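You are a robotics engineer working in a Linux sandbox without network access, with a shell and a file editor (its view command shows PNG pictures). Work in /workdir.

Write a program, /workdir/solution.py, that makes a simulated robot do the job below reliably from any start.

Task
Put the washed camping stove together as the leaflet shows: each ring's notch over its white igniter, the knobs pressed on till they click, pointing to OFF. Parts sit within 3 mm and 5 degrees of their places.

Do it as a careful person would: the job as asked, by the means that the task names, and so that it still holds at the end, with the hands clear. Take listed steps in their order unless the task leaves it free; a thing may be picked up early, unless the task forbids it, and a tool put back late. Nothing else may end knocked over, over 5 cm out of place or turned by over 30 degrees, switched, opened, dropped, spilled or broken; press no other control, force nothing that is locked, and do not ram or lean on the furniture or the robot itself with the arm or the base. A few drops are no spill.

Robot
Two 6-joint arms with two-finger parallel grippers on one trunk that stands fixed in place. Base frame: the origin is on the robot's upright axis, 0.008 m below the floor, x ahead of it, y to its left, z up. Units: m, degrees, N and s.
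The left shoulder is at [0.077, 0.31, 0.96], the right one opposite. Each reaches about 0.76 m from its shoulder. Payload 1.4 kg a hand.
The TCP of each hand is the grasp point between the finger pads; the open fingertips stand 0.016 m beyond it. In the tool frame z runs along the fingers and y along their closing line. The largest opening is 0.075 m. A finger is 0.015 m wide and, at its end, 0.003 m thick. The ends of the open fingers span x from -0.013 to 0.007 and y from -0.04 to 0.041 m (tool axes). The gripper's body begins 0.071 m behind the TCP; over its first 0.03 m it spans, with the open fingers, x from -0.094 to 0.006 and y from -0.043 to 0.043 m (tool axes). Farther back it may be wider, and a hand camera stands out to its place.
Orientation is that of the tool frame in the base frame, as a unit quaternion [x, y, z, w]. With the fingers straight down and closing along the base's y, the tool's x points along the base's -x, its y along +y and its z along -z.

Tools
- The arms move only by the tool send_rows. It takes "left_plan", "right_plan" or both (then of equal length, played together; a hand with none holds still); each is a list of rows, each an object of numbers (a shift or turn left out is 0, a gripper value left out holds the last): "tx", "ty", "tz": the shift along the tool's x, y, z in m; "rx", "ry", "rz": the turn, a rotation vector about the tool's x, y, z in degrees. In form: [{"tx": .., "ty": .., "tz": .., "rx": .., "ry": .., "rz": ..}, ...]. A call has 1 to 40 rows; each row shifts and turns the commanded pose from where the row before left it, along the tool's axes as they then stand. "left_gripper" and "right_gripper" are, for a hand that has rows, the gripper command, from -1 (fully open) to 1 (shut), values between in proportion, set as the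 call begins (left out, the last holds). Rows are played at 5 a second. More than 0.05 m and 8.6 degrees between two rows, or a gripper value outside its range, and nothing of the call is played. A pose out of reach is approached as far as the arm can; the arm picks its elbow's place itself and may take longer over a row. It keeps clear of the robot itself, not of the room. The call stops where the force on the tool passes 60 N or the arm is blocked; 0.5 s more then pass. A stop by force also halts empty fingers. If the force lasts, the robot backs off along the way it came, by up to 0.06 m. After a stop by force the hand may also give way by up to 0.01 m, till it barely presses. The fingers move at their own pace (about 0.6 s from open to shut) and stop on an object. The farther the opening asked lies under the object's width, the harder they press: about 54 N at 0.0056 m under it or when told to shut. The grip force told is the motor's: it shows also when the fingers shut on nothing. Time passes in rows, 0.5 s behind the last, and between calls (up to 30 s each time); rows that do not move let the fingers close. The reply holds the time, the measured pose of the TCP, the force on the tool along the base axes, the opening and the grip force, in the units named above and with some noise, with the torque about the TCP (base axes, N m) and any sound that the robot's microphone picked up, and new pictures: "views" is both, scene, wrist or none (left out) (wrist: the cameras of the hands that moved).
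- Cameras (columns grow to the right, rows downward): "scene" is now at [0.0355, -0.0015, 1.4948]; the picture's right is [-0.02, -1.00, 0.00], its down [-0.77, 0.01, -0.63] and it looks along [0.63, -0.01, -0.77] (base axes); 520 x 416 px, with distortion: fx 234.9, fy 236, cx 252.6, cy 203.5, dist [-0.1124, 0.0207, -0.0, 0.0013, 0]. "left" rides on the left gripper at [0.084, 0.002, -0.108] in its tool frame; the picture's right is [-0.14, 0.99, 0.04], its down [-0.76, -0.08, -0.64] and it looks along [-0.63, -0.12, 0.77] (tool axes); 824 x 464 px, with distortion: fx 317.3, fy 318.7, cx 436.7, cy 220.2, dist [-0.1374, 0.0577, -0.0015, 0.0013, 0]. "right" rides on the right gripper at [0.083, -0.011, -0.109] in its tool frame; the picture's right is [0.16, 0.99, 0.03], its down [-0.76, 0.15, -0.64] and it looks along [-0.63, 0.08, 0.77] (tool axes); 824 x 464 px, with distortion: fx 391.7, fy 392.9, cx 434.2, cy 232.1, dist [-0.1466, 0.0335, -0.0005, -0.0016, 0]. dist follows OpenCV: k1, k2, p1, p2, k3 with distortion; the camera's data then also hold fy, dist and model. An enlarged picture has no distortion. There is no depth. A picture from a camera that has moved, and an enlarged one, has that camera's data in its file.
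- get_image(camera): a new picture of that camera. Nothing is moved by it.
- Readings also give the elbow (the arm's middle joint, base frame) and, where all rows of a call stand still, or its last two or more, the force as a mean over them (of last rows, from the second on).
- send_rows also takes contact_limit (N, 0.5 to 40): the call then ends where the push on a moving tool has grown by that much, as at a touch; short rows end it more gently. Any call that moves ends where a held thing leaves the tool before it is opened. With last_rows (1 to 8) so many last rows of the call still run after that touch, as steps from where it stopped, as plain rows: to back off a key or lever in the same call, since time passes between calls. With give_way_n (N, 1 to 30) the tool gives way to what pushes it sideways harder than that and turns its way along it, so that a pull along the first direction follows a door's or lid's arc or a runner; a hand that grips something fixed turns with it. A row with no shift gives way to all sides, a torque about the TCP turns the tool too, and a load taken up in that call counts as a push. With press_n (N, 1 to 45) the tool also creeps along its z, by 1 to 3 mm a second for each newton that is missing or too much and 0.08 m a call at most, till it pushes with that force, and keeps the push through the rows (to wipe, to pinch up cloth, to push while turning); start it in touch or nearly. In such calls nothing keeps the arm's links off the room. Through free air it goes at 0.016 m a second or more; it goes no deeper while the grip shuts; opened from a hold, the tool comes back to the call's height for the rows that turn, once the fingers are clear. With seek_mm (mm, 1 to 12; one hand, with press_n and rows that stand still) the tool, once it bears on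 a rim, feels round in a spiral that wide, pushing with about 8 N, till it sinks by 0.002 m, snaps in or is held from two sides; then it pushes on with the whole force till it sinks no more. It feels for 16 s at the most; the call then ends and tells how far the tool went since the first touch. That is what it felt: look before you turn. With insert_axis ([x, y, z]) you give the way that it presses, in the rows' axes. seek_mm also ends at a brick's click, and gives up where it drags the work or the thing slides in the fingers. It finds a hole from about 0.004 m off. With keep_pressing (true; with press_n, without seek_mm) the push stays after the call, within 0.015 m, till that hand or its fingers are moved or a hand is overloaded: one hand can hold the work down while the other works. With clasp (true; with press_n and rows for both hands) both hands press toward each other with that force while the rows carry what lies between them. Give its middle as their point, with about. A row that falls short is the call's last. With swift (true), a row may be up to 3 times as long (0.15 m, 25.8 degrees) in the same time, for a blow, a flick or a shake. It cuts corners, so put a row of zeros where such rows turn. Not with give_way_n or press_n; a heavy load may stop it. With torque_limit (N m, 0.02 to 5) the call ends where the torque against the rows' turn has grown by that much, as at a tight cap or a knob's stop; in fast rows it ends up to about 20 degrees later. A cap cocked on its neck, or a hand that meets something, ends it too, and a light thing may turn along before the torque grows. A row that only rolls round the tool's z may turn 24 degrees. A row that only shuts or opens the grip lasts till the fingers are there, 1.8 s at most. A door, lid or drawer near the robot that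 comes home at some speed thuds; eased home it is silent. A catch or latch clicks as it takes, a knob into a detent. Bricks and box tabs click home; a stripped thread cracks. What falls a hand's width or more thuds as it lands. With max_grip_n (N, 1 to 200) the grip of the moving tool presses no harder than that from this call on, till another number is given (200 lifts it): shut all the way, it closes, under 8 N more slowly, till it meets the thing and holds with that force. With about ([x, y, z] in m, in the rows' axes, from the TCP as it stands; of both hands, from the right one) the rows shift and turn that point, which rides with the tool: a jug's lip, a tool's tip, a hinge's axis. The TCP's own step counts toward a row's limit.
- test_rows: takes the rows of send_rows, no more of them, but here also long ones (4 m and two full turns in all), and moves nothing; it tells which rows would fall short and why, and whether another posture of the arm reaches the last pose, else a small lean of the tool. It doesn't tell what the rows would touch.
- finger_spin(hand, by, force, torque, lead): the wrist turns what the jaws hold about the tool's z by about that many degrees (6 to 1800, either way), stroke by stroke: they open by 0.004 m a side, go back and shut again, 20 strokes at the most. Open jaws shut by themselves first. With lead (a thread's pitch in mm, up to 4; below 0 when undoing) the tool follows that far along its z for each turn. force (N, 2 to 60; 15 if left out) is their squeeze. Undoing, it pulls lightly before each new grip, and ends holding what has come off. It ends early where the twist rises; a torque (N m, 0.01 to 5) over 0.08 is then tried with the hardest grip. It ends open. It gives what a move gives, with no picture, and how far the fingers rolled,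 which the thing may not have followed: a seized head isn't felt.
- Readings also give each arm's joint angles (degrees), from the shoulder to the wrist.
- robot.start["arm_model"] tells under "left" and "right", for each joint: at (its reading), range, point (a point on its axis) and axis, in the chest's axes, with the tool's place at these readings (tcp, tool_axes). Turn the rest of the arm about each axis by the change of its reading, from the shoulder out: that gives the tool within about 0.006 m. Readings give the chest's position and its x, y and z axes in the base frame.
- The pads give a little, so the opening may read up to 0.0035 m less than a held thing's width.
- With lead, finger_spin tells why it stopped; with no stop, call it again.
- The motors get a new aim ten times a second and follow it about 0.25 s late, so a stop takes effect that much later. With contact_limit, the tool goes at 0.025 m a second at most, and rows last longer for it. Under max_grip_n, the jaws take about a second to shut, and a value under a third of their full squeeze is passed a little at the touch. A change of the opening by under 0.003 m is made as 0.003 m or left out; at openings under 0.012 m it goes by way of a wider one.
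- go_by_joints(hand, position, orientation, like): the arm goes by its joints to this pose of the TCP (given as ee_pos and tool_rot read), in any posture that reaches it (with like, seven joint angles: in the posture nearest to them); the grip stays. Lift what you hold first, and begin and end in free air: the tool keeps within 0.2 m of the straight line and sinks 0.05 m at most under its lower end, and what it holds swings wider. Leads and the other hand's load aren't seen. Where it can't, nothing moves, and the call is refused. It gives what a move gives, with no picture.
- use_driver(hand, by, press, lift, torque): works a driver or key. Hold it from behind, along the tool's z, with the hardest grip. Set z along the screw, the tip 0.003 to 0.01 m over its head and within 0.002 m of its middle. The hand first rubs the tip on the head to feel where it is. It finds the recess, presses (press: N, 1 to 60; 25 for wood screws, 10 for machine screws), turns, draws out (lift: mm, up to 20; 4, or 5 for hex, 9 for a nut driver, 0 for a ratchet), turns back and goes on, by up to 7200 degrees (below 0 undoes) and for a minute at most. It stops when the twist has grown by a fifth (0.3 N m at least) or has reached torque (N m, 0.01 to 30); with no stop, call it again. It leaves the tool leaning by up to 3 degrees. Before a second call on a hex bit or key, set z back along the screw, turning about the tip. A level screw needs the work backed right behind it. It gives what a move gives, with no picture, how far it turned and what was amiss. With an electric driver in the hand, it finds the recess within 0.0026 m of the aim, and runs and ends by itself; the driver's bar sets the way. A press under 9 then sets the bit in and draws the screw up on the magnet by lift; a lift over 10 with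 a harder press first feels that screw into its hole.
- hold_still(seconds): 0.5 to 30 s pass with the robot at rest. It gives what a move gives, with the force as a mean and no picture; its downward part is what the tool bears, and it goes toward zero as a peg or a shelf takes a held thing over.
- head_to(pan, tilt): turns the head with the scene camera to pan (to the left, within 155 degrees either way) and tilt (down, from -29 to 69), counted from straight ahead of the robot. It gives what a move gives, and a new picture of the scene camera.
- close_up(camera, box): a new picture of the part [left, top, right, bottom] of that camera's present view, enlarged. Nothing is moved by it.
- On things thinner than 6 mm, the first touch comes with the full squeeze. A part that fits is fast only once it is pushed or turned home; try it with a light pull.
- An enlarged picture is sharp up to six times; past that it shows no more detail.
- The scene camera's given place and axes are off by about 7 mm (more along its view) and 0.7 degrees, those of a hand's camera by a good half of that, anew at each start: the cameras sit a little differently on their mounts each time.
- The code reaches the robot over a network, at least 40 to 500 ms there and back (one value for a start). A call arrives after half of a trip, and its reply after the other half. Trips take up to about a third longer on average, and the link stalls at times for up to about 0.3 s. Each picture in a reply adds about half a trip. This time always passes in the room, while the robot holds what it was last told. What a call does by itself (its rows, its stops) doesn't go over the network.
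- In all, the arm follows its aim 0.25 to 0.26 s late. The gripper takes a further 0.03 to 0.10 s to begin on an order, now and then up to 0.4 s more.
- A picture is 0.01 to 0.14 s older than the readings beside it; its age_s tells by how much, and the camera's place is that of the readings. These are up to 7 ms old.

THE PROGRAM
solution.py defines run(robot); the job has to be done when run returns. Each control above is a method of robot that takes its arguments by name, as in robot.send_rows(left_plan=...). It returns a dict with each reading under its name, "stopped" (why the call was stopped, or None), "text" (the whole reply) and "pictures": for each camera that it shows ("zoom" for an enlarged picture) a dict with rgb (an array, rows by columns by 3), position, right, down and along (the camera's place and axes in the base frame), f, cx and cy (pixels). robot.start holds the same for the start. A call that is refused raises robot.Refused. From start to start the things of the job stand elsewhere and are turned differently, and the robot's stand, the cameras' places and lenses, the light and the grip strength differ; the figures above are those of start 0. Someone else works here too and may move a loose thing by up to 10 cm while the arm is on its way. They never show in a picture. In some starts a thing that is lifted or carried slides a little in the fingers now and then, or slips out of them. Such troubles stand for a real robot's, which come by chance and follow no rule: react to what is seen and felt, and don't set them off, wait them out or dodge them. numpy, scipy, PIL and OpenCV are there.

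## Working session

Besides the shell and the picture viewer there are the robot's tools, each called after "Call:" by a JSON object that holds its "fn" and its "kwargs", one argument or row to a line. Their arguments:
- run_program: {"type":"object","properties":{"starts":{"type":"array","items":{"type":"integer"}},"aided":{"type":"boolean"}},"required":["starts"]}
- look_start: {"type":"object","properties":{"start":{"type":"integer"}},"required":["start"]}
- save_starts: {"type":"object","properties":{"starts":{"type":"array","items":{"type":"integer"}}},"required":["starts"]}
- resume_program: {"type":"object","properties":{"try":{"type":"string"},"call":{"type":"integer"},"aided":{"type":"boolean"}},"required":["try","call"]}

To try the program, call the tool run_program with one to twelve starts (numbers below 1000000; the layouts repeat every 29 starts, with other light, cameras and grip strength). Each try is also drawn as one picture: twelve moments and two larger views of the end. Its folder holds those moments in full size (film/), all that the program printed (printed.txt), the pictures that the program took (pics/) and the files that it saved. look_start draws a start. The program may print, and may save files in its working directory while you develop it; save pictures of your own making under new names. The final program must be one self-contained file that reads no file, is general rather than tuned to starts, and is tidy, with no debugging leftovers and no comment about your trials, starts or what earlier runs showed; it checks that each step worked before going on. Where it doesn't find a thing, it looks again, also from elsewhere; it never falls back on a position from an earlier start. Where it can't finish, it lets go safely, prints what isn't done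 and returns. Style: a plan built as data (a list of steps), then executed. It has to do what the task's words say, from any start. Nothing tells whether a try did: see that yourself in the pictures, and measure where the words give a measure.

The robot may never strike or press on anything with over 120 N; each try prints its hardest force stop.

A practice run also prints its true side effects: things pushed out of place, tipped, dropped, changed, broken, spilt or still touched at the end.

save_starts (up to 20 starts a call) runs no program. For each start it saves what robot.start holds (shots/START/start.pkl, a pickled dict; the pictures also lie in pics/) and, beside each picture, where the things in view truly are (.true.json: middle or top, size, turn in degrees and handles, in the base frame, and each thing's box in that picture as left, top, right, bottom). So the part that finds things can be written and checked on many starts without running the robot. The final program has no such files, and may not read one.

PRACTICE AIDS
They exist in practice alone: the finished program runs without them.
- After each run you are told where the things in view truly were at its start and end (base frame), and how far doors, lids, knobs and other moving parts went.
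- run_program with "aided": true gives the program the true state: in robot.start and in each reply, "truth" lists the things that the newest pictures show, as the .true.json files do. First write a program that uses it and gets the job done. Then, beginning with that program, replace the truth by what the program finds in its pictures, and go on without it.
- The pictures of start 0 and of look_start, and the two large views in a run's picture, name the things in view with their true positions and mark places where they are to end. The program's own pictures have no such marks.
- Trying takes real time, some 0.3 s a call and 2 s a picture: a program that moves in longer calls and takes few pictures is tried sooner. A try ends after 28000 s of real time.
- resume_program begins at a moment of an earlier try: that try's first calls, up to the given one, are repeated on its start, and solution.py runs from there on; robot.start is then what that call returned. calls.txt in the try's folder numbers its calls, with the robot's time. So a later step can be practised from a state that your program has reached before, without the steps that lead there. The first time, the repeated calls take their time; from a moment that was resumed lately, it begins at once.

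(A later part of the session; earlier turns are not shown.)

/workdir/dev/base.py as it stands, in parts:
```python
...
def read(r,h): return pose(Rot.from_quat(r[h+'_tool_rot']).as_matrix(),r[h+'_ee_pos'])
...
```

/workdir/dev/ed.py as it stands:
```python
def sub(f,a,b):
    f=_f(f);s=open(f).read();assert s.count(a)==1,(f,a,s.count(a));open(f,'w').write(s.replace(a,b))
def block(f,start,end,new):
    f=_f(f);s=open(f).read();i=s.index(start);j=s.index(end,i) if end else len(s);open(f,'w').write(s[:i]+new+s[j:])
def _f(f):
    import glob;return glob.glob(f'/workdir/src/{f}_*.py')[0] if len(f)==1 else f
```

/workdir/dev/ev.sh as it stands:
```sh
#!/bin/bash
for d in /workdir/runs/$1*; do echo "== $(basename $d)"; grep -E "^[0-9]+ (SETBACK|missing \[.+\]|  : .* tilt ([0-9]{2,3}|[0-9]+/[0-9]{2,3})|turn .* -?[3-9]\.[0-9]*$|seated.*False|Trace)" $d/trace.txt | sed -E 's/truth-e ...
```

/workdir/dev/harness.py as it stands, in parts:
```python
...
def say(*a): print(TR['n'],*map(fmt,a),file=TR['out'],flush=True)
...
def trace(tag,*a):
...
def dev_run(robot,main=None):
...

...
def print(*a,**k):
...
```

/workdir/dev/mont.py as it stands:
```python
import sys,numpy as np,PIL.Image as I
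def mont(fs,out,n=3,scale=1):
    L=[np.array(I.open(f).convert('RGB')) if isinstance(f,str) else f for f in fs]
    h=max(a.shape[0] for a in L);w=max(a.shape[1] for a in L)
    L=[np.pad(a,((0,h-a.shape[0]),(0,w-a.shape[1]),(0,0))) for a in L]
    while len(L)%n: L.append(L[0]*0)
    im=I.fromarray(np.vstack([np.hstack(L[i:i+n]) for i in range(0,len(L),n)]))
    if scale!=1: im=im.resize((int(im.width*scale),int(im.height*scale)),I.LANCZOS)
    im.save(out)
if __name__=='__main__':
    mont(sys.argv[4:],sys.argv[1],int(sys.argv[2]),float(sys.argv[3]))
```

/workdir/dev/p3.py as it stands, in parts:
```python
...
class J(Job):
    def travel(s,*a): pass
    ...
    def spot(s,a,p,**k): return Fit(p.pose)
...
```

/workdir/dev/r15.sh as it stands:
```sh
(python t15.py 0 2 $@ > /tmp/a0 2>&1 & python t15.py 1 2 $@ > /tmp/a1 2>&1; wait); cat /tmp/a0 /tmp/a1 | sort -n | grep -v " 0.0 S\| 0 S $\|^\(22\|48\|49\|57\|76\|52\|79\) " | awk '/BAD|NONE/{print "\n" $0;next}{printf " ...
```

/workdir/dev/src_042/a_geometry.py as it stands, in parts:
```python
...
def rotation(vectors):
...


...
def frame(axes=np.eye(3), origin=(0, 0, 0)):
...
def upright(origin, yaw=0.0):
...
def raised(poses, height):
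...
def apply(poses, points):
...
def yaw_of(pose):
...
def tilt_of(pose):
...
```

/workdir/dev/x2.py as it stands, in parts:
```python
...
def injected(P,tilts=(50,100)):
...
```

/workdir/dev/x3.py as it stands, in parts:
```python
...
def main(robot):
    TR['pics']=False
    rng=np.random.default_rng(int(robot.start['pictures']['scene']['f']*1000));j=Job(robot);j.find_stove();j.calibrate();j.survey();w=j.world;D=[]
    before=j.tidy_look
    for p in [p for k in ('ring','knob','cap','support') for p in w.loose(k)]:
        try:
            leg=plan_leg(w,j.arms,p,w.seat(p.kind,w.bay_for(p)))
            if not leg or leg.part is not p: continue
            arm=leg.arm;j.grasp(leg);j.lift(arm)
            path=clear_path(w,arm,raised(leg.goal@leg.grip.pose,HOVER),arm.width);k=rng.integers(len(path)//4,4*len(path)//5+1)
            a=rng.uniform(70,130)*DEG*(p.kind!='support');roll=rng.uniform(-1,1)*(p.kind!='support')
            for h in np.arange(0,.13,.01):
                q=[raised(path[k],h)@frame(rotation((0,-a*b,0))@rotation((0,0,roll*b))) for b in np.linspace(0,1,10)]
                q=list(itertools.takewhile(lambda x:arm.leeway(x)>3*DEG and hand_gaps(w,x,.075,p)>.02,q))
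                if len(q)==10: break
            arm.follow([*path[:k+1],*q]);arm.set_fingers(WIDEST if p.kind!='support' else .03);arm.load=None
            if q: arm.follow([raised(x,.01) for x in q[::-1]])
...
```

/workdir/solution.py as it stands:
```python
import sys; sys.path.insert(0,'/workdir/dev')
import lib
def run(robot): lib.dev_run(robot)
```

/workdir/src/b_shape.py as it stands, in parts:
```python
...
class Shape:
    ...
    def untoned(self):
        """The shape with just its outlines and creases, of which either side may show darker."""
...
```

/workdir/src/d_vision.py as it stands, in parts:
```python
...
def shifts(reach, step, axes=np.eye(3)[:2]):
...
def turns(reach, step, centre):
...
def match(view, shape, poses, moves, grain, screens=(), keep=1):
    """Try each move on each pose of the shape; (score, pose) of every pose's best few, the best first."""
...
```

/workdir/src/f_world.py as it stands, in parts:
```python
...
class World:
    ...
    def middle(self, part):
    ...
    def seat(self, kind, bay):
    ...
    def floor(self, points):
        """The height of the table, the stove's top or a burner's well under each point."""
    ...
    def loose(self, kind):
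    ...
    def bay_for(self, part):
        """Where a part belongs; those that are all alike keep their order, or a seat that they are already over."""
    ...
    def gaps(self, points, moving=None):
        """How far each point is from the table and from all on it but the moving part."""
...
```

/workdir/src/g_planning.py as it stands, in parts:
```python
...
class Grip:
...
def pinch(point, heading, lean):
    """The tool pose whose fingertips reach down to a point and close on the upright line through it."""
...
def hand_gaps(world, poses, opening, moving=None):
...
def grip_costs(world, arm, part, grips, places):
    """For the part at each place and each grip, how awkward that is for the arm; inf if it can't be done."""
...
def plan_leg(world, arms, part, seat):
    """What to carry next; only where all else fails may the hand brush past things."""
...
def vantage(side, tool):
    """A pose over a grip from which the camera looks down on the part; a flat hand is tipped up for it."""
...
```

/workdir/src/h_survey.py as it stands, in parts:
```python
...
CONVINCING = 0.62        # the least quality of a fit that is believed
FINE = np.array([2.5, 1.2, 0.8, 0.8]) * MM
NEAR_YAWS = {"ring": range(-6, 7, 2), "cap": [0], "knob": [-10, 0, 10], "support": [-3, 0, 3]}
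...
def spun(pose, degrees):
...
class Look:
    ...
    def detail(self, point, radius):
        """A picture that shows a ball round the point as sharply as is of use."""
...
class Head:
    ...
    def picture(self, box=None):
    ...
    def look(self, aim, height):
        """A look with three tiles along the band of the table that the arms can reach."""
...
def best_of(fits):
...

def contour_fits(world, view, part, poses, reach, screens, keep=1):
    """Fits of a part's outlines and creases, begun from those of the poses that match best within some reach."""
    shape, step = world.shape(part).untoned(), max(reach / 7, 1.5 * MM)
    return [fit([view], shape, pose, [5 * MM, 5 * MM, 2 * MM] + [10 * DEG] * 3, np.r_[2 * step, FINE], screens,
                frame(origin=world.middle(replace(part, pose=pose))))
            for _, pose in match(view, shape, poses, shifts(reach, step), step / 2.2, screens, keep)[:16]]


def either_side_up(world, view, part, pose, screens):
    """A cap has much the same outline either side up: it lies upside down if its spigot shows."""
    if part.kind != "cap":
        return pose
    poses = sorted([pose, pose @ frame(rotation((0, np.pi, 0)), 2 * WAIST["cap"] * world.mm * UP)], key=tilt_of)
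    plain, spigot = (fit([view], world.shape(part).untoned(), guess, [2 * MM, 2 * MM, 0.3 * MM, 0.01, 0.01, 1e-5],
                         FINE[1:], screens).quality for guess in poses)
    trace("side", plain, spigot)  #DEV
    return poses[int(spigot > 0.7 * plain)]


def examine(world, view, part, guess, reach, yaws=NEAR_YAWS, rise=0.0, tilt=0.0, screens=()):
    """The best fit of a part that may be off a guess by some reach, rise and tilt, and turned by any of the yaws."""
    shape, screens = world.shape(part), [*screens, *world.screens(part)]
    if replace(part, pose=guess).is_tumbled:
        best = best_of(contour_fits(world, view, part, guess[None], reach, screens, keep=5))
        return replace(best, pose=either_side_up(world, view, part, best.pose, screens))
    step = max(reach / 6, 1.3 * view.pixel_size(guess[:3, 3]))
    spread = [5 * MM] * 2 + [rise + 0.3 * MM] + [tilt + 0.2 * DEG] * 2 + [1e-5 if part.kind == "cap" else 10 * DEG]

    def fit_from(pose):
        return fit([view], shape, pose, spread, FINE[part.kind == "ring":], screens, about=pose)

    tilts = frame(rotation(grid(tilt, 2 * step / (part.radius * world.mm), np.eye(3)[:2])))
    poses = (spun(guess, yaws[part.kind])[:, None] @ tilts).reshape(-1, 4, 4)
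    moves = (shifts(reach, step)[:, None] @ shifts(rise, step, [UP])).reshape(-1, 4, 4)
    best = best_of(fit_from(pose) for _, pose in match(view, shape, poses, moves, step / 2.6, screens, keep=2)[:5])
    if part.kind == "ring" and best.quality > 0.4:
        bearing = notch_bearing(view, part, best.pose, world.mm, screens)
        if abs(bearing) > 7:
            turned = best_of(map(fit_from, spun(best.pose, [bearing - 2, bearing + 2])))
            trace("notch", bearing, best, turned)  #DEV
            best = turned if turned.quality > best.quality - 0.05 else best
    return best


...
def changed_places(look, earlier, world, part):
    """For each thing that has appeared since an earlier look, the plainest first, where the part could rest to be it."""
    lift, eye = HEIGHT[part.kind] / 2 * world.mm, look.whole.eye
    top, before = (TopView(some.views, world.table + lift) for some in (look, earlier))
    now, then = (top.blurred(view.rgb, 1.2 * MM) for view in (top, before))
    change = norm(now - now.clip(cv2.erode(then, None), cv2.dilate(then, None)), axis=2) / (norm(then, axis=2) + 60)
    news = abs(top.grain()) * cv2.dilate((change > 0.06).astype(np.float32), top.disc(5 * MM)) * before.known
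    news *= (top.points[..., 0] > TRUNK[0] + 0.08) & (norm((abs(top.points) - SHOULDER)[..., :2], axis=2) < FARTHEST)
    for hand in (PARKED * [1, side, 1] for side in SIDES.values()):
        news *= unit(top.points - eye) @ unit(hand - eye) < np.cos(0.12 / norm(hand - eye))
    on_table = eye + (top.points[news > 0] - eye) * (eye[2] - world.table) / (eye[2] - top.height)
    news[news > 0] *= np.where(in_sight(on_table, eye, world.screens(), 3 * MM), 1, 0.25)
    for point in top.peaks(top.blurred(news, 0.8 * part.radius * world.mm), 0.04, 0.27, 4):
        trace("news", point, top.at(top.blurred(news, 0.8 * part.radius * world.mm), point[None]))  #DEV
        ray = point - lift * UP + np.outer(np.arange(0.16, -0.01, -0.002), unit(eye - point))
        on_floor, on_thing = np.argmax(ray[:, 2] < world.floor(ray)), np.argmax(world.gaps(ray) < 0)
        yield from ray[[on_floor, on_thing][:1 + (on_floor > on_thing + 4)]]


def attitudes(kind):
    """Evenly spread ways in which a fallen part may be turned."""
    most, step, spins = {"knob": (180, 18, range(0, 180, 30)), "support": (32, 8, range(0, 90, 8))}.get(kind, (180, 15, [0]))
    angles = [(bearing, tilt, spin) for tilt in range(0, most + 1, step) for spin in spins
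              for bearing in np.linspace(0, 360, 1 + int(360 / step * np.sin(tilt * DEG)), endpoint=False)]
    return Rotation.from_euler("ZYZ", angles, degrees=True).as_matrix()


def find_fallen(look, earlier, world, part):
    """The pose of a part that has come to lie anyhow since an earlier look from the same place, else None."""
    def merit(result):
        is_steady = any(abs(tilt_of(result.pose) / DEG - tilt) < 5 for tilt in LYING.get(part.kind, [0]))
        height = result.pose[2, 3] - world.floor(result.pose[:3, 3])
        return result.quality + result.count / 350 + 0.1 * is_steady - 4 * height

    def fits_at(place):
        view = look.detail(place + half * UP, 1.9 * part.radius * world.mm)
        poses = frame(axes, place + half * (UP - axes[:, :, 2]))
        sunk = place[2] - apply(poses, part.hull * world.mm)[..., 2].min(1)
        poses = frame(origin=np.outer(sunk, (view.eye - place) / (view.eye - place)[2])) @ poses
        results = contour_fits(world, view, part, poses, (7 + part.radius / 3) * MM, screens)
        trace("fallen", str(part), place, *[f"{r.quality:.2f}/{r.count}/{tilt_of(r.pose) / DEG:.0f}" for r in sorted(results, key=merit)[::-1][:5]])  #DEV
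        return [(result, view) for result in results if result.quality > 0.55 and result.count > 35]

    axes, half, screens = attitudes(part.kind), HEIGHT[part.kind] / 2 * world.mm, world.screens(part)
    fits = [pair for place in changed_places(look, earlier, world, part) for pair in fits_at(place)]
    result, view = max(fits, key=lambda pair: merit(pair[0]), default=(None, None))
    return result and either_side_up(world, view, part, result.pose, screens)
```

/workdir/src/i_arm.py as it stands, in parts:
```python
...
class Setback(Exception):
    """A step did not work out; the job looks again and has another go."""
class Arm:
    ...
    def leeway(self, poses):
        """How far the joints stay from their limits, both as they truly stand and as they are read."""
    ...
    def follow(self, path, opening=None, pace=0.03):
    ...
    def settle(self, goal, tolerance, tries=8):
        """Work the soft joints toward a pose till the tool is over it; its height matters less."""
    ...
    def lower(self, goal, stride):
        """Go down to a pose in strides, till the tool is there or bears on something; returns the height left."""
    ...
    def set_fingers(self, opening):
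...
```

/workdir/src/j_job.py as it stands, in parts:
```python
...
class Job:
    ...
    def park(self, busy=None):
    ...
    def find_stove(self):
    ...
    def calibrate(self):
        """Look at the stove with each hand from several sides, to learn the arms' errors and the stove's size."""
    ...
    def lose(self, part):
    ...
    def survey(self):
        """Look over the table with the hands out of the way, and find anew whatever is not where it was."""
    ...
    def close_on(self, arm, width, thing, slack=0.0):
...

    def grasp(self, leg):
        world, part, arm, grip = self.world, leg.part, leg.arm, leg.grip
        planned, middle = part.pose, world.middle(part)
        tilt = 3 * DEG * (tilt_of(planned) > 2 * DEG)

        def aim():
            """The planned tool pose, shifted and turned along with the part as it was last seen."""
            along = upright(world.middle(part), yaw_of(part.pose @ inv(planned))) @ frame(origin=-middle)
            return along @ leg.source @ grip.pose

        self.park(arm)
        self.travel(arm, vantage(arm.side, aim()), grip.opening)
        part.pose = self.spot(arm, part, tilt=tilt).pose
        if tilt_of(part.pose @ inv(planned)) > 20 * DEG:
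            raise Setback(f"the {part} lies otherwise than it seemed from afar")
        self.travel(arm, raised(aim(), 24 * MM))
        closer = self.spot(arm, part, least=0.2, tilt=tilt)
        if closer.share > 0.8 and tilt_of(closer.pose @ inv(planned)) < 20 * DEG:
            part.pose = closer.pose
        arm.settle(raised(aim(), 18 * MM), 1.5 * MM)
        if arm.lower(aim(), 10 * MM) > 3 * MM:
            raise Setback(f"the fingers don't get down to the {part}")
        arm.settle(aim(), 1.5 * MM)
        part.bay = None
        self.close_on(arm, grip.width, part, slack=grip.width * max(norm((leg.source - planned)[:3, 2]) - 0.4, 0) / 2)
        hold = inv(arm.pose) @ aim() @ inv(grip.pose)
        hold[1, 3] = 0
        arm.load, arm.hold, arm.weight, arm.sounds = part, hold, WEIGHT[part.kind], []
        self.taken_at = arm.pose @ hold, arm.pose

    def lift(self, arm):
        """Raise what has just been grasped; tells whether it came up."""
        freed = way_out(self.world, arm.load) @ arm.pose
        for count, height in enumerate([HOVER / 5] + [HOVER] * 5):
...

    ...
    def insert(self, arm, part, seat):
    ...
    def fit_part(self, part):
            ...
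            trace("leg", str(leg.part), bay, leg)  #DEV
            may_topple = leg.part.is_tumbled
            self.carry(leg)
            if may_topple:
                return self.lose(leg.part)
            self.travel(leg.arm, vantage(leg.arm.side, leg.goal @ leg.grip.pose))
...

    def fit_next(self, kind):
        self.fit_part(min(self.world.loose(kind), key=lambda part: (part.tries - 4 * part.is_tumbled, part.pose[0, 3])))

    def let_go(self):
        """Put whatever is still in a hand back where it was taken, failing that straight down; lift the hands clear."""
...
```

View /workdir/v/a.png

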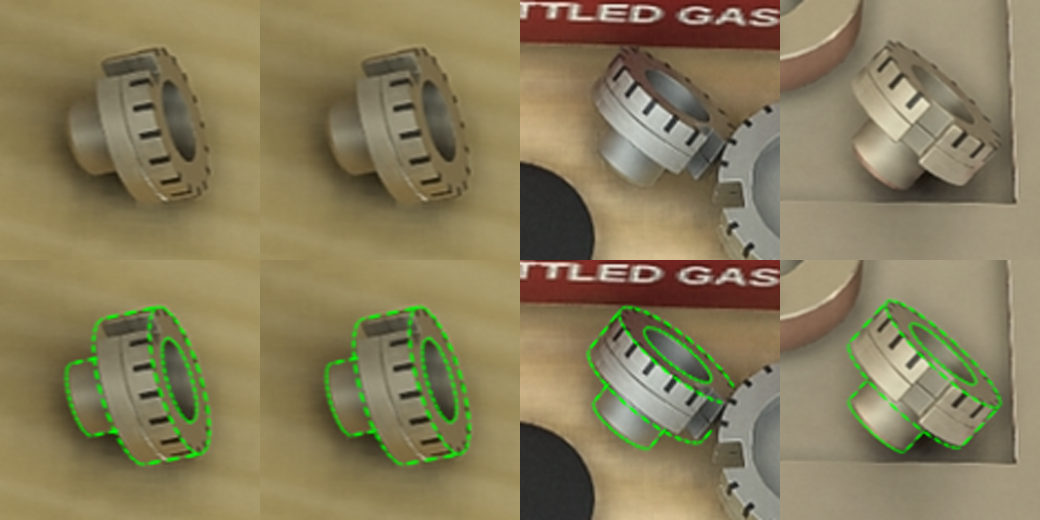

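```bash
cd /workdir/dev && python - <<'E'
from ed import *
block('h',"def contour_fits(","def either_side_up(",'''def contour_fits(world, view, part, poses, reach, screens, most=16):
    """Fits of a part's outlines and creases, begun from those of the poses that match best within some reach."""
    shape, step = world.shape(part).untoned(), max(reach / 7, 1 * MM)
    return [fit([view], shape, pose, [5 * MM, 5 * MM, 2 * MM] + [10 * DEG] * 3, np.r_[2 * step, FINE], screens,
                frame(origin=world.middle(replace(part, pose=pose))))
            for _, pose in match(view, shape, poses, shifts(reach, step), step / 2.2, screens)[:most]]


def contour_fit_near(world, view, part, pose, reach, screens):
    poses = turns(6 * DEG, 6 * DEG, world.middle(replace(part, pose=pose))) @ pose
    return best_of(contour_fits(world, view, part, poses, reach, screens, most=5))


def attitudes(kind):
    """Evenly spread ways in which a fallen part may be turned."""
    most, step, spins = {"knob": (180, 18, range(0, 180, 30)), "support": (32, 8, range(0, 90, 8))}.get(kind, (180, 15, [0]))
    angles = [(bearing, tilt, spin) for tilt in range(0, most + 1, step) for spin in spins
              for bearing in np.linspace(0, 360, 1 + int(360 / step * np.sin(tilt * DEG)), endpoint=False)]
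    return Rotation.from_euler("ZYZ", angles, degrees=True).as_matrix()


def fallen_fit(world, view, part, place, screens):
    """The merit and the fit of the likeliest of all the ways in which a part may rest on about a place."""
    def merit(result):
        is_steady = any(abs(tilt_of(result.pose) / DEG - tilt) < 5 for tilt in LYING.get(part.kind, [0]))
        height = result.pose[2, 3] - world.floor(result.pose[:3, 3])
        return (result.quality + result.count / 350 + 0.1 * is_steady - 4 * height) * (result.count > 35)

    def likeness(result):
        """How well the part's dark and light patches, such as a ring's slots, agree with the picture."""
        poses = spun(result.pose, range(0, 360, 4) if part.kind == "ring" else [0])
        matches = match(view, world.shape(part), poses, shifts(1 * MM, 1 * MM), 0.4 * MM, screens)
        return max([0.3] + [score for score, _ in matches])

    axes, half = attitudes(part.kind), HEIGHT[part.kind] / 2 * world.mm
    poses = frame(axes, place + half * (UP - axes[:, :, 2]))
    sunk = place[2] - apply(poses, part.hull * world.mm)[..., 2].min(1)
    poses = frame(origin=np.outer(sunk, (view.eye - place) / (view.eye - place)[2])) @ poses
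    fits = sorted(contour_fits(world, view, part, poses, (7 + part.radius / 3) * MM, screens), key=merit)[-5:]
    fits += [contour_fit_near(world, view, part, result.pose, 5 * MM, screens) for result in fits]
    return max(((merit(result) + likeness(result), result) for result in fits if result.quality > 0.55 and result.count > 35),
               key=lambda pair: pair[0], default=(0, Fit(np.eye(4))))


''')
sub('h','''        best = best_of(contour_fits(world, view, part, guess[None], reach, screens, keep=5))
''','''        best = contour_fit_near(world, view, part, guess, reach, screens)
        if best.quality < CONVINCING:
            body = world.body(replace(part, pose=guess))
            best = best_of([best, fallen_fit(world, view, part, np.r_[body.mean(0)[:2], body[:, 2].min()], screens)[1]])
''')
s=open('../src/h_survey.py').read();i=s.rindex("def attitudes(");open('../src/h_survey.py','w').write(s[:i]+'''def find_fallen(look, earlier, world, part):
    """The pose of a part that has come to lie anyhow since an earlier look from the same place, else None."""
    screens, found = world.screens(part), []
    for place in changed_places(look, earlier, world, part):
        view = look.detail(place + HEIGHT[part.kind] / 2 * world.mm * UP, 1.9 * part.radius * world.mm)
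        found.append((*fallen_fit(world, view, part, place, screens), view))
        trace("fallen", str(part), place, f"{found[-1][0]:.2f}:{found[-1][1].quality:.2f}/{found[-1][1].count}/{tilt_of(found[-1][1].pose) / DEG:.0f}")  #DEV
    merit, result, view = max(found, key=lambda entry: entry[0], default=(0, None, None))
    return either_side_up(world, view, part, result.pose, screens) if merit else None
''')
E
grep -n "keep" ../src/*.py | head; time sh r15.sh | grep -v " 0 S BAD" | cut -c1-700
```

```text
../src/a_geometry.py:75:    return vectors / (norm(vectors, axis=-1, keepdims=True) + 1e-12)
../src/d_vision.py:90:def match(view, shape, poses, moves, grain, screens=(), keep=1):
../src/d_vision.py:105:        results += [(scores[i], moves[i] @ pose) for i in np.argsort(-scores)[:keep]]
../src/e_kinematics.py:101:        keep = np.where(self.PASSING, np.exp(-distance(self.measured_at, reading) / 0.15), 1)
../src/e_kinematics.py:102:        self.errors = errors * keep
../src/e_kinematics.py:103:        self.doubt = doubt * np.outer(keep, keep) + np.diag((1 - keep ** 2) * self.SPREAD ** 2)
../src/f_world.py:29:        return rim * self.radius / abs(rim).max(1, keepdims=True) if self.kind == "support" else rim[::2]
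../src/f_world.py:99:        """Where a part belongs; those that are all alike keep their order, or a seat that they are already over."""
../src/h_survey.py:222:    best = best_of(fit_from(pose) for _, pose in match(view, shape, poses, moves, step / 2.6, screens, keep=2)[:5])
0 medium ring 180 F 1.76:0.85/98/179; 2 medium cap 173 F 2.38:1.17/154/173; 4 small ring 47 F 2.17:0.98/97/47; 5 large ring 170 F 1.58:0.81/91/169; 8 knob 5 S ; 9 medium ring 170 F 1.60:0.84/95/170; 10 small ring 48 F 2.09:0.95/88/47; 12 medium ring 90 F 1.66:0.72/74/91; 13 small ring 90 F 1.86:0.77/79/92; 15 medium ring 60 F 1.75:0.81/59/59; 16 small ring 47 F 2.05:0.87/88/47; 18 small ring 48 F 1.98:0.87/85/48; 20 large ring 170 F 1.50:0.77/59/170; 
23 small cap 180 S ; 27 support 12 F 2.64:0.94/298/12; 28 small ring 48 F 1.84:0.86/57/50; 29 medium ring 43 F 1.93:0.84/91/43; 30 large ring 37 F 1.90:0.83/82/38; 31 knob 89 F 2.31:1.10/88/90; 33 small cap 180 F 2.29:1.17/96/178; 35 large cap 10 F 2.06:1.14/62/10; 37 support 3 F 2.74:0.95/302/3; 39 small ring 48 F 1.56:0.86/65/49; 40 medium ring 180 F 1.57:0.91/97/180; 41 large ring 169 F 1.55:0.81/91/169; 44 knob 88 F 2.36:1.19/86/88; 
47 large cap 159 S BAD [-1.  1. -6.] 180

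51 small ring 49 F 1.40:0.66/60/48; 53 large ring 180 F 1.79:0.86/91/179; 



59 support 30 NONE ('0.00:0.00/0/0',)
60 support 10 F 2.59:0.96/313/10; 61 small ring 49 F 1.50:0.77/72/49; 62 medium ring 43 F 2.05:0.93/85/43; 64 knob 180 F 2.09:1.17/93/179; 65 knob 115 F 2.07:1.06/83/116; 69 support 4 F 2.50:0.87/274/4; 
71 small ring 90 F 1.71:0.77/82/92; 72 medium ring 180 F 1.69:0.74/77/180; 73 large ring 175 F 1.72:0.86/97/180; 74 knob 106 F 2.30:1.18/87/106; 75 knob 120 F 1.90:0.97/74/121; 77 medium ring 43 F 1.40:0.71/66/45; 80 knob 88 F 2.09:1.10/57/88; 
real	4m13.603s
user	7m14.245s
sys	0m6.064s
```

```bash
cd /workdir/dev && python - <<'E'
from ed import *
block('h',"        on_floor, on_thing = np.argmax","def find_fallen(",'''        below = [world.gaps(ray) < 0, ray[:, 2] < world.floor(ray)]
        below += [ray[:, 2] < world.table] * (part.kind == "support")    # it may lean on the stove
        rests = np.argmax(below, axis=1)
        yield from ray[rests[np.diff(rests, append=np.inf) > 4]]


''')
sub('h',"height = result.pose[2, 3] - world.floor(result.pose[:3, 3])","height = abs(result.pose[2, 3] - world.floor(result.pose[:3, 3]))")
block('j',"    def grasp(self, leg):","    def lift(self",'''    def approach(self, leg):
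        """Go over a leg's part and bring its source up to date; tells whether the part still lies as the leg needs it."""
        world, part, arm = self.world, leg.part, leg.arm
        tilt = 3 * DEG * (tilt_of(part.pose) > 2 * DEG)

        def seen_at(pose):
            before, middle, part.pose = part.pose, world.middle(part), pose
            leg.source = upright(world.middle(part), yaw_of(pose @ inv(before))) @ frame(origin=-middle) @ leg.source
            return tilt_of(pose @ inv(before)) < 20 * DEG

        self.park(arm)
        self.travel(arm, vantage(arm.side, leg.source @ leg.grip.pose), leg.grip.opening)
        if not seen_at(self.spot(arm, part, tilt=tilt).pose):
            return False
        self.travel(arm, raised(leg.source @ leg.grip.pose, 24 * MM))
        closer = self.spot(arm, part, least=0.2, tilt=tilt)
        return closer.share < 0.8 or seen_at(closer.pose)

    def grasp(self, leg):
        part, arm, grip = leg.part, leg.arm, leg.grip
        tool, askew = leg.source @ grip.pose, norm((leg.source - part.pose)[:3, 2])
        arm.settle(raised(tool, 18 * MM), 1.5 * MM)
        if arm.lower(tool, 10 * MM) > 3 * MM:
            raise Setback(f"the fingers don't get down to the {part}")
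        arm.settle(tool, 1.5 * MM)
        part.bay = None
        self.close_on(arm, grip.width, part, slack=grip.width * max(askew - 0.4, 0) / 2)
        hold = inv(arm.pose) @ leg.source
        hold[1, 3] = 0
        arm.load, arm.hold, arm.weight, arm.sounds = part, hold, WEIGHT[part.kind], []
        self.taken_at = arm.pose @ hold, arm.pose

''')
sub('j',"""            may_topple = leg.part.is_tumbled
""","""            may_topple = leg.part.is_tumbled
            if not self.approach(leg):
                continue
""")
E
sh r15.sh 59 27 60 69 37 | cut -c1-200; cat inj.py; sed -i 's/j.grasp(leg)/j.approach(leg);j.grasp(leg)/' x3.py; grep -n "grasp\|def carry\|def spot" p3.py
```

```text
27 support 12 F BAD [ 2. -1.  0.] 12 ('2.64:0.94/298/12',)

37 support 3 F BAD [-3. -1. -1.] 3 ('2.74:0.95/302/3',)

59 support 30 F BAD [ 2. -1.  0.] 30 ('0.00:0.00/0/0',) ('2.27:0.83/231/30',)

60 support 10 F BAD [-2. -2. -1.] 10 ('2.59:0.96/313/10',)

69 support 4 F BAD [1. 0. 1.] 4 ('2.50:0.87/274/4',)
import sys; sys.path.insert(0,'/workdir/dev')
import lib,x2
def run(robot): lib.dev_run(robot,x2.injected(dict(ring=.7,cap=.6,support=.3,knob=.7)))
12:    def spot(s,a,p,**k): return Fit(p.pose)
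13:    def carry(s,g): s.take(g);s.stand(g);g.part.bay=None
```

```bash
cd /workdir/dev && sed -i 's/    def carry(s,g): s.take/    def approach(s,g): return True\n    def carry(s,g): s.take/' p3.py && cat > inj2.py <<'E'
import sys; sys.path.insert(0,'/workdir/dev')
import lib,x2
def run(robot): lib.dev_run(robot,x2.injected(dict(ring=0,cap=.8,support=1,knob=.5),(90,140)))
E
cp inj2.py ../solution.py
```

```text
(no output)
```

Call:
{"fn": "run_program", "kwargs": {
  "starts": [44,47,41,54],
  "aided": true
}}

```text
start 44: the program ran to its end; ended at 1587 s after 1058 calls; force stops 0; side effects: cs support was dropped, not set down; cs lid large was dropped, not set down; picture: runs/045_start44/film.png
truly, at the start (base frame, m): medium burner ring middle [0.355, -0.284, 0.743], turned 77.0 degrees; medium burner cap middle [0.395, 0.226, 0.736], turned -172.0 degrees; pan support middle [0.463, 0.536, 0.753], turned 117.0 degrees; small burner ring middle [0.421, -0.394, 0.743], turned 123.0 degrees; small burner cap middle [0.339, -0.073, 0.736], turned -86.0 degrees; pan support middle [0.674, 0.5, 0.753], turned -21.0 degrees; large burner ring middle [0.417, 0.296, 0.743], turned -96.0 degrees; large burner cap middle [0.377, 0.044, 0.736], turned -114.0 degrees; pan support middle [0.611, -0.231, 0.753], turned 174.0 degrees; stove knob middle [0.405, 0.146, 0.743], turned -26.0 degrees; stove knob middle [0.326, -0.156, 0.743], turned -132.0 degrees; stove knob middle [0.355, -0.019, 0.743], turned -75.0 degrees; camping stove middle [0.581, 0.112, 0.769], turned -95.0 degrees
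truly, at the end (base frame, m): medium burner ring middle [0.619, 0.267, 0.798], turned -98.0 degrees; medium burner cap middle [0.618, 0.267, 0.811], turned -96.0 degrees; pan support middle [0.604, 0.11, 0.807], turned 85.0 degrees; small burner ring middle [0.605, 0.11, 0.798], turned -95.0 degrees; small burner cap middle [0.606, 0.109, 0.811], turned -15.0 degrees; pan support middle [0.62, 0.268, 0.807], turned -5.0 degrees; large burner ring middle [0.59, -0.048, 0.798], turned -94.0 degrees; large burner cap middle [0.591, -0.048, 0.811], turned 120.0 degrees; pan support middle [0.59, -0.047, 0.807], turned 175.0 degrees; stove knob middle [0.497, 0.279, 0.805], turned -95.0 degrees; stove knob middle [0.482, 0.121, 0.805], turned -96.0 degrees; stove knob middle [0.467, -0.037, 0.805], turned -96.0 degrees
The stove is put together.
cpu 166

start 47: the program ran to its end; ended at 772 s after 629 calls; force stops 0; side effects: none; picture: runs/045_start47/film.png
truly, at the start (base frame, m): medium burner ring middle [0.534, -0.309, 0.76], turned -155.0 degrees; medium burner cap middle [0.342, 0.188, 0.753], turned -84.0 degrees; pan support middle [0.415, 0.482, 0.77], turned 23.0 degrees; small burner ring middle [0.347, 0.06, 0.76], turned 51.0 degrees; small burner cap middle [0.386, -0.035, 0.753], turned 128.0 degrees; pan support middle [0.685, 0.44, 0.77], turned -104.0 degrees; large burner ring middle [0.394, -0.116, 0.76], turned -172.0 degrees; large burner cap middle [0.423, -0.261, 0.753], turned 113.0 degrees; pan support middle [0.657, -0.308, 0.77], turned 24.0 degrees; stove knob middle [0.365, 0.293, 0.76], turned 153.0 degrees; stove knob middle [0.502, -0.423, 0.76], turned -51.0 degrees; stove knob middle [0.352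, -0.171, 0.76], turned -168.0 degrees; camping stove middle [0.563, 0.081, 0.785], turned -87.0 degrees
truly, at the end (base frame, m): medium burner ring middle [0.577, 0.239, 0.815], turned -85.0 degrees; medium burner cap middle [0.577, 0.239, 0.827], turned -156.0 degrees; pan support middle [0.415, 0.482, 0.77], turned 23.0 degrees; small burner ring middle [0.586, 0.083, 0.815], turned -87.0 degrees; pan support middle [0.685, 0.44, 0.77], turned -104.0 degrees; large burner ring middle [0.596, -0.074, 0.815], turned -87.0 degrees; large burner cap middle [0.639, -0.31, 0.753], turned 93.0 degrees; pan support middle [0.668, -0.324, 0.77], turned 25.0 degrees; stove knob middle [0.365, 0.293, 0.76], turned 153.0 degrees; stove knob middle [0.502, -0.423, 0.76], turned -51.0 degrees; stove knob middle [0.352, -0.171, 0.76], turned -168.0 degrees
Not done: put the caps on the rings; set the pan supports into the wells; press the knobs on, pointing to OFF
cpu 188

start 41: the program ran to its end; ended at 1488 s after 961 calls; force stops 0; side effects: none; picture: runs/045_start41/film.png
truly, at the start (base frame, m): medium burner ring middle [0.352, -0.06, 0.75], turned -8.0 degrees; medium burner cap middle [0.395, 0.139, 0.742], turned 39.0 degrees; pan support middle [0.486, 0.449, 0.761], turned -4.0 degrees; small burner ring middle [0.379, -0.204, 0.75], turned 74.0 degrees; small burner cap middle [0.353, -0.149, 0.742], turned -112.0 degrees; pan support middle [0.723, 0.455, 0.761], turned 91.0 degrees; large burner ring middle [0.431, -0.374, 0.75], turned 111.0 degrees; large burner cap middle [0.369, 0.044, 0.742], turned -83.0 degrees; pan support middle [0.585, -0.272, 0.761], turned -107.0 degrees; stove knob middle [0.607, 0.39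, 0.75], turned -101.0 degrees; stove knob middle [0.325, 0.199, 0.75], turned 141.0 degrees; stove knob middle [0.43, -0.255, 0.75], turned 129.0 degrees; camping stove middle [0.579, 0.076, 0.777], turned -93.0 degrees
truly, at the end (base frame, m): medium burner ring middle [0.613, 0.241, 0.808], turned -94.0 degrees; medium burner cap middle [0.613, 0.241, 0.821], turned 58.0 degrees; pan support middle [0.603, 0.075, 0.817], turned -3.0 degrees; small burner ring middle [0.604, 0.075, 0.808], turned -92.0 degrees; small burner cap middle [0.603, 0.075, 0.821], turned -146.0 degrees; pan support middle [0.614, 0.243, 0.817], turned 87.0 degrees; large burner ring middle [0.594, -0.093, 0.808], turned -93.0 degrees; large burner cap middle [0.593, -0.093, 0.821], turned -80.0 degrees; pan support middle [0.594, -0.092, 0.817], turned -93.0 degrees; stove knob middle [0.483, 0.249, 0.815], turned -94.0 degrees; stove knob middle [0.474, 0.082, 0.815], turned -93.0 degrees; stove knob middle [0.465, -0.085, 0.815], turned -93.0 degrees
The stove is put together.
cpu 148

start 54: the program ran to its end; ended at 1033 s after 680 calls; force stops 0; side effects: none; picture: runs/045_start54/film.png
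truly, at the start (base frame, m): medium burner ring middle [0.304, 0.278, 0.751], turned 107.0 degrees; medium burner cap middle [0.371, -0.15, 0.744], turned 135.0 degrees; pan support middle [0.385, 0.615, 0.761], turned 179.0 degrees; small burner ring middle [0.347, -0.003, 0.751], turned 39.0 degrees; small burner cap middle [0.3, 0.374, 0.744], turned -79.0 degrees; pan support middle [0.639, 0.578, 0.761], turned 98.0 degrees; large burner ring middle [0.439, -0.302, 0.751], turned 88.0 degrees; large burner cap middle [0.328, 0.081, 0.744], turned -45.0 degrees; pan support middle [0.648, -0.144, 0.761], turned -27.0 degrees; stove knob middle [0.298, 0.434, 0.751], turned 113.0 degrees; stove knob middle [0.319, -0.109, 0.751], turned 71.0 degrees; stove knob middle [0.457, -0.081, 0.751], turned 104.0 degrees; camping stove middle [0.529, 0.23, 0.776], turned -86.0 degrees
truly, at the end (base frame, m): medium burner ring middle [0.542, 0.39, 0.806], turned -86.0 degrees; medium burner cap middle [0.542, 0.39, 0.818], turned -146.0 degrees; pan support middle [0.385, 0.615, 0.761], turned 179.0 degrees; small burner ring middle [0.553, 0.232, 0.806], turned -86.0 degrees; small burner cap middle [0.673, 0.271, 0.744], turned 71.0 degrees; pan support middle [0.639, 0.578, 0.761], turned 98.0 degrees; large burner ring middle [0.564, 0.074, 0.806], turned -87.0 degrees; large burner cap middle [0.565, 0.073, 0.818], turned -173.0 degrees; pan support middle [0.648, -0.144, 0.761], turned -27.0 degrees; stove knob middle [0.298, 0.434, 0.751], turned 113.0 degrees; stove knob middle [0.319, -0.109, 0.751], turned 71.0 degrees; stove knob middle [0.457, -0.081, 0.751], turned 104.0 degrees
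Not done: put the caps on the rings; set the pan supports into the wells; press the knobs on, pointing to OFF
cpu 237
```

```bash
cd /workdir && dev/ev.sh 045 | cut -c1-160 | head -90
```

```text
== 045_start41
251 INJECTED small cap
285 INJECTED large cap
318 INJECTED medium cap
336 the small cap is not where it was
527 INJECTED support
568 INJECTED support
591 : support [ 0.61 -0.14 0.82] [ 0.2 -1. -1.6] tilt 16/16.1
591 the support can't be brought to its place
596 : support [ 0.61 -0.14 0.82] [-1. -0.8 -1. ] tilt 16/16.2
636 : support [ 0.61 -0.14 0.82] [-1. -0.8 -1. ] tilt 16/16.2
693 INJECTED support
714 : support [0.69 0.36 0.78] [-1.3 -0.3 2. ] tilt 26/26.4
842 INJECTED knob
== 045_start44
366 INJECTED large cap
401 INJECTED medium cap
529 INJECTED support
554 : support [0.61 0.41 0.76] [ 2. -0.3 -0.1] tilt 32/32.0
572 INJECTED support
609 INJECTED support
787 INJECTED knob
805 : knob [ 0.41 -0.08 0.75] [-0.8 1.3 -2.1] tilt 130/130.6
844 the knob can't be brought to its place
908 the knob can't be brought to its place
913 the knob can't be brought to its place
989 the right arm : the held thing left the tool
== 045_start47
279 INJECTED medium cap
314 INJECTED small cap
332 missing ['small cap']
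353 INJECTED large cap
374 : small cap [ 0.61 -0.27 0.76] [ 38.7 -42.4 -13. ] tilt 0/55.3
374 the small cap can't be brought to its place
387 : small cap [ 0.6 -0.27 0.78] [ 48.1 -46.7 -24.3] tilt 0/55.5
399 the fingers have not closed squarely on the small cap
416 : small cap [ 0.61 -0.27 0.77] [ 42.1 -47.4 -11.4] tilt 0/125.9
416 the small cap can't be brought to its place
429 : small cap [ 0.59 -0.27 0.78] [ 56.6 -45.5 -27.7] tilt 0/55.5
455 the fingers have not closed squarely on the small cap
481 missing ['small cap']
539 missing ['small cap']
539 the large cap can't be brought to its place
550 the large cap can't be brought to its place
561 the large cap can't be brought to its place
617 : small cap [ 0.62 -0.29 0.77] [ 31.5 -30.4 -11.4] tilt 0/124.9
617 the small cap can't be brought to its place
629 : small cap [ 0.62 -0.29 0.77] [ 31.7 -30.3 -11.5] tilt 0/124.8
== 045_start54
245 INJECTED small cap
260 missing ['small cap']
279 INJECTED large cap
300 : small cap [0.48 0.03 0.81] [ 38.2 7. -10.3] tilt 12/55.5
300 : large cap [0.53 0.04 0.79] [-2.5 -0.3 3.1] tilt 12/12.3
309 the fingers have not closed squarely on the small cap
328 : small cap [0.5 0.03 0.8 ] [24.5 7.3 -7.7] tilt 12/36.3
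328 missing ['large cap']
351 the fingers have not closed squarely on the small cap
368 : large cap [0.53 0.04 0.79] [-2.2 -0.3 2.7] tilt 12/13.4
368 missing ['small cap']
407 missing ['small cap']
465 the large cap is not where it was
542 the small cap can't be brought to its place
609 the fingers don't get down to the small cap
632 the small cap can't be brought to its place
651 the small cap can't be brought to its place
```

```bash
cd /workdir && grep -h " fallen " runs/045_start{47,54}/trace.txt | awk '{print $1,$3,$NF}' | grep -v " 0.00" | uniq | head -24 | tr '\n' ';'; echo; grep " leg \|SETBACK\|margin -\|margin 0$" runs/045_start41/trace.txt | awk '$1>=568 && $1<760' | cut -c1-130; echo; grep " leg \|SETBACK\|margin -\|margin 0$\|: knob" runs/045_start44/trace.txt | awk '$1>=805 && $1<1000' | cut -c1-130 | uniq -f 1
```

```text
374 small 1.25:1.01/52/56;374 small 1.29:0.94/39/55;374 large 1.31:0.92/51/91;374 large 2.38:1.28/54/0;387 small 1.34:1.00/51/56;387 small 1.22:0.85/55/126;416 small 1.14:0.85/48/126;416 small 1.21:0.84/55/126;429 small 1.32:1.00/50/56;429 small 1.22:0.85/55/126;481 support 2.75:0.94/292/0;481 support 2.76:0.94/290/0;617 small 1.35:1.00/46/125;629 small 1.34:0.99/47/125;300 small 1.28:0.88/47/56;300 large 1.34:0.86/53/6;300 large 2.29:1.27/39/12;328 small 1.09:0.68/48/36;368 large 2.26:1.25/39/13;540 small 1.29:1.13/74/112;540 small 1.45:1.03/70/69;541 small 1.22:0.80/54/113;542 small 1.39:0.95/79/73;542 small 0.92:0.75/97/80;
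568 SETBACK INJECTED support
591 SETBACK the support can't be brought to its place
596 leg support 1 left lean 27 w 8.1 open 20 head -0 from [0.61 0.22] to [0.61 0.08] last True
636 leg support 2 right lean 27 w 8.1 open 20 head -0 from [ 0.61 -0.14] to [ 0.6  -0.09] last True
675 leg support 0 left lean 45 w 8.1 open 20 head -0 from [0.73 0.46] to [0.62 0.25] last True
693 SETBACK INJECTED support
714 leg support 0 left lean 50 w 8.1 open 20 head -0 from [0.69 0.36] to [0.62 0.25] last True
759 leg knob 1 left lean 10 w 12.9 open 25 head 90 from [0.33 0.2 ] to [0.48 0.09] last True

805   : knob [ 0.36 -0.01  0.73] None truth-est [-1.4  1.4 -0.1] yaw -0.2 tilt 0/0.1
805   : knob [0.41 0.15 0.73] None truth-est [-0.6  0.7  0. ] yaw -0.6 tilt 0/0.1
805   : knob [ 0.41 -0.08  0.75] None truth-est [-0.8  1.3 -2.1] yaw 2.6 tilt 130/130.6
805 leg knob 2 right lean 78 w 36.8 open 49 head -180 from [ 0.42 -0.07] to [ 0.46 -0.01] last False
844   : knob [ 0.36 -0.01  0.73] None truth-est [-1.4  1.4 -0.1] yaw -0.1 tilt 0/0.1
844   : knob [0.41 0.15 0.73] None truth-est [-0.6  0.7  0. ] yaw -0.7 tilt 0/0.1
844   : knob [ 0.45 -0.    0.79] None truth-est [-0.3  1.1 -1.8] yaw -0.5 tilt 0/0.0
844 SETBACK the knob can't be brought to its place
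849   : knob [ 0.36 -0.01  0.73] None truth-est [-1.4  1.4 -0.1] yaw -0.1 tilt 0/0.1
849   : knob [0.41 0.15 0.73] None truth-est [-0.6  0.7  0. ] yaw -0.7 tilt 0/0.1
849   : knob [ 0.45 -0.    0.79] None truth-est [-0.8  0.9 -1.8] yaw -0.4 tilt 0/0.0
849 leg knob 0 left lean 10 w 12.3 open 24 head 90 from [0.41 0.15] to [0.49 0.29] last True
908   : knob [ 0.36 -0.01  0.73] None truth-est [-1.4  1.4 -0. ] yaw -0.1 tilt 0/0.1
908   : knob [0.49 0.29 0.79] 0 truth-est [ 1.4  0.5 -0.6] yaw 0.0 tilt 0/0.0
908   : knob [ 0.45 -0.    0.79] None truth-est [-0.9  0.9 -1.8] yaw -0.3 tilt 0/0.1
908 SETBACK the knob can't be brought to its place
913   : knob [ 0.36 -0.01  0.73] None truth-est [-1.4  1.4 -0. ] yaw -0.1 tilt 0/0.1
913   : knob [0.49 0.29 0.79] 0 truth-est [ 1.4  0.5 -0.6] yaw 0.0 tilt 0/0.0
913   : knob [ 0.45 -0.    0.79] None truth-est [-0.9  0.9 -1.7] yaw -0.3 tilt 0/0.1
913 SETBACK the knob can't be brought to its place
918   : knob [ 0.36 -0.01  0.73] None truth-est [-1.4  1.4 -0. ] yaw -0.1 tilt 0/0.1
918   : knob [0.49 0.29 0.79] 0 truth-est [ 1.4  0.5 -0.6] yaw 0.0 tilt 0/0.0
918   : knob [ 0.45 -0.    0.79] None truth-est [-0.9  0.9 -1.7] yaw -0.6 tilt 0/0.1
918 leg knob 1 left lean 15 w 12.3 open 24 head 90 from [ 0.45 -0.  ] to [0.48 0.13] last True
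976   : knob [ 0.36 -0.01  0.73] None truth-est [-1.4  1.4  0. ] yaw -0.1 tilt 0/0.1
976   : knob [0.49 0.29 0.79] 0 truth-est [ 1.4  0.5 -0.6] yaw 0.0 tilt 0/0.0
976   : knob [0.48 0.13 0.79] 1 truth-est [ 0.2  0.3 -0.6] yaw -1.0 tilt 0/0.0
976 leg knob 2 right lean 15 w 12.3 open 24 head 90 from [ 0.36 -0.01] to [ 0.47 -0.03] last True
989 SETBACK the right arm stopped in row 4 (right hand): the held thing left the tool; the commanded pose is now the measured one
```

```bash
cd /workdir/dev && python - <<'E'
from ed import *
sub('h',"result.pose, screens) if merit else None","result.pose, screens) if merit > LEAST_MERIT[part.kind] else None")
sub('h',"FINE = np","LEAST_MERIT = {\"ring\": 1.2, \"cap\": 1.65, \"knob\": 1.65, \"support\": 1.65}    # the same for a fallen part\nFINE = np")
sub('j','''        self.fit_part(min(self.world.loose(kind), key=lambda part: (part.tries - 4 * part.is_tumbled, part.pose[0, 3])))
''','''        def rank(part):
            """What has fallen over or onto something goes first, as it may be in the way; else the least tried."""
            is_astray = tilt_of(part.pose) > 5 * DEG or part.pose[2, 3] > self.world.table + 0.01
            return part.tries - 4 * is_astray, part.pose[0, 3]

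        self.fit_part(min(self.world.loose(kind), key=rank))
''')
E
cat > x4.py <<'E'
from lib import *
import lib
def main(robot):
    j=Job(robot);j.find_stove();j.calibrate();j.survey();w=j.world;O=[]
    for p in w.loose('cap'):
      try:
        for k in range(3):
            leg=plan_leg(w,j.arms,p,w.seat(p.kind,w.bay_for(p)));arm=leg.arm
            h=np.arctan2(*(p.pose[:3,3]-SHOULDER*[1,arm.side,1])[1::-1]);wd=2*p.radius*w.mm
            G=[Grip(inv(upright((0,0,0),yaw_of(p.pose)))@pinch((0,0,.001),h+d*DEG,l*DEG),l*DEG,0,wd,wd+.012,0) for l in (-36,-28,-20) for d in (0,20,-20,40,-40)]
            g=G[np.argmax(grip_costs(w,arm,p,G,p.pose)<99)];leg=Leg(p,arm,g,p.pose,p.pose,False)
            j.approach(leg);j.grasp(leg);j.lift(arm);c=w.middle(p);P=arm.pose
            ax=P[:3,1]
            for up in np.arange(0,.13,.005):
                q=[raised(frame(rotation(-ax*b*DEG),c)@frame(origin=-c)@P,up*min(1,b/80)) for b in np.linspace(0,125,14)]
                q=list(itertools.takewhile(lambda x:arm.leeway(x)>2*DEG and hand_gaps(w,x,.075,p)>.008,q))
                if len(q)==14: break
            arm.follow(q);arm.set_fingers(WIDEST);arm.load=None;arm.follow([raised(x,.02) for x in q[::-1]])
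            j.lose(p);j.survey();O.append(f'{p} drop {len(q)} '+('lost' if p in j.missing else f'{tilt_of(p.pose)/DEG:.0f}'))
            if p in j.missing or p.is_tumbled: break
        for k in range(5):
            if p in j.missing or not p.is_tumbled: break
            try: j.fit_part(p)
            except Setback as e: say('SETBACK',e);O.append(str(e));j.let_go()
            j.survey();O.append('> '+('lost' if p in j.missing else f'{tilt_of(p.pose)/DEG:.0f}'))
      except Setback as e: say('SETBACK',e);O.append('X '+str(e));j.let_go();j.survey()
    print(O)
E
cat > ../solution.py <<'E'
import sys; sys.path.insert(0,'/workdir/dev')
import lib,x4
def run(robot): lib.dev_run(robot,x4.main)
E
```

```text
(no output)
```

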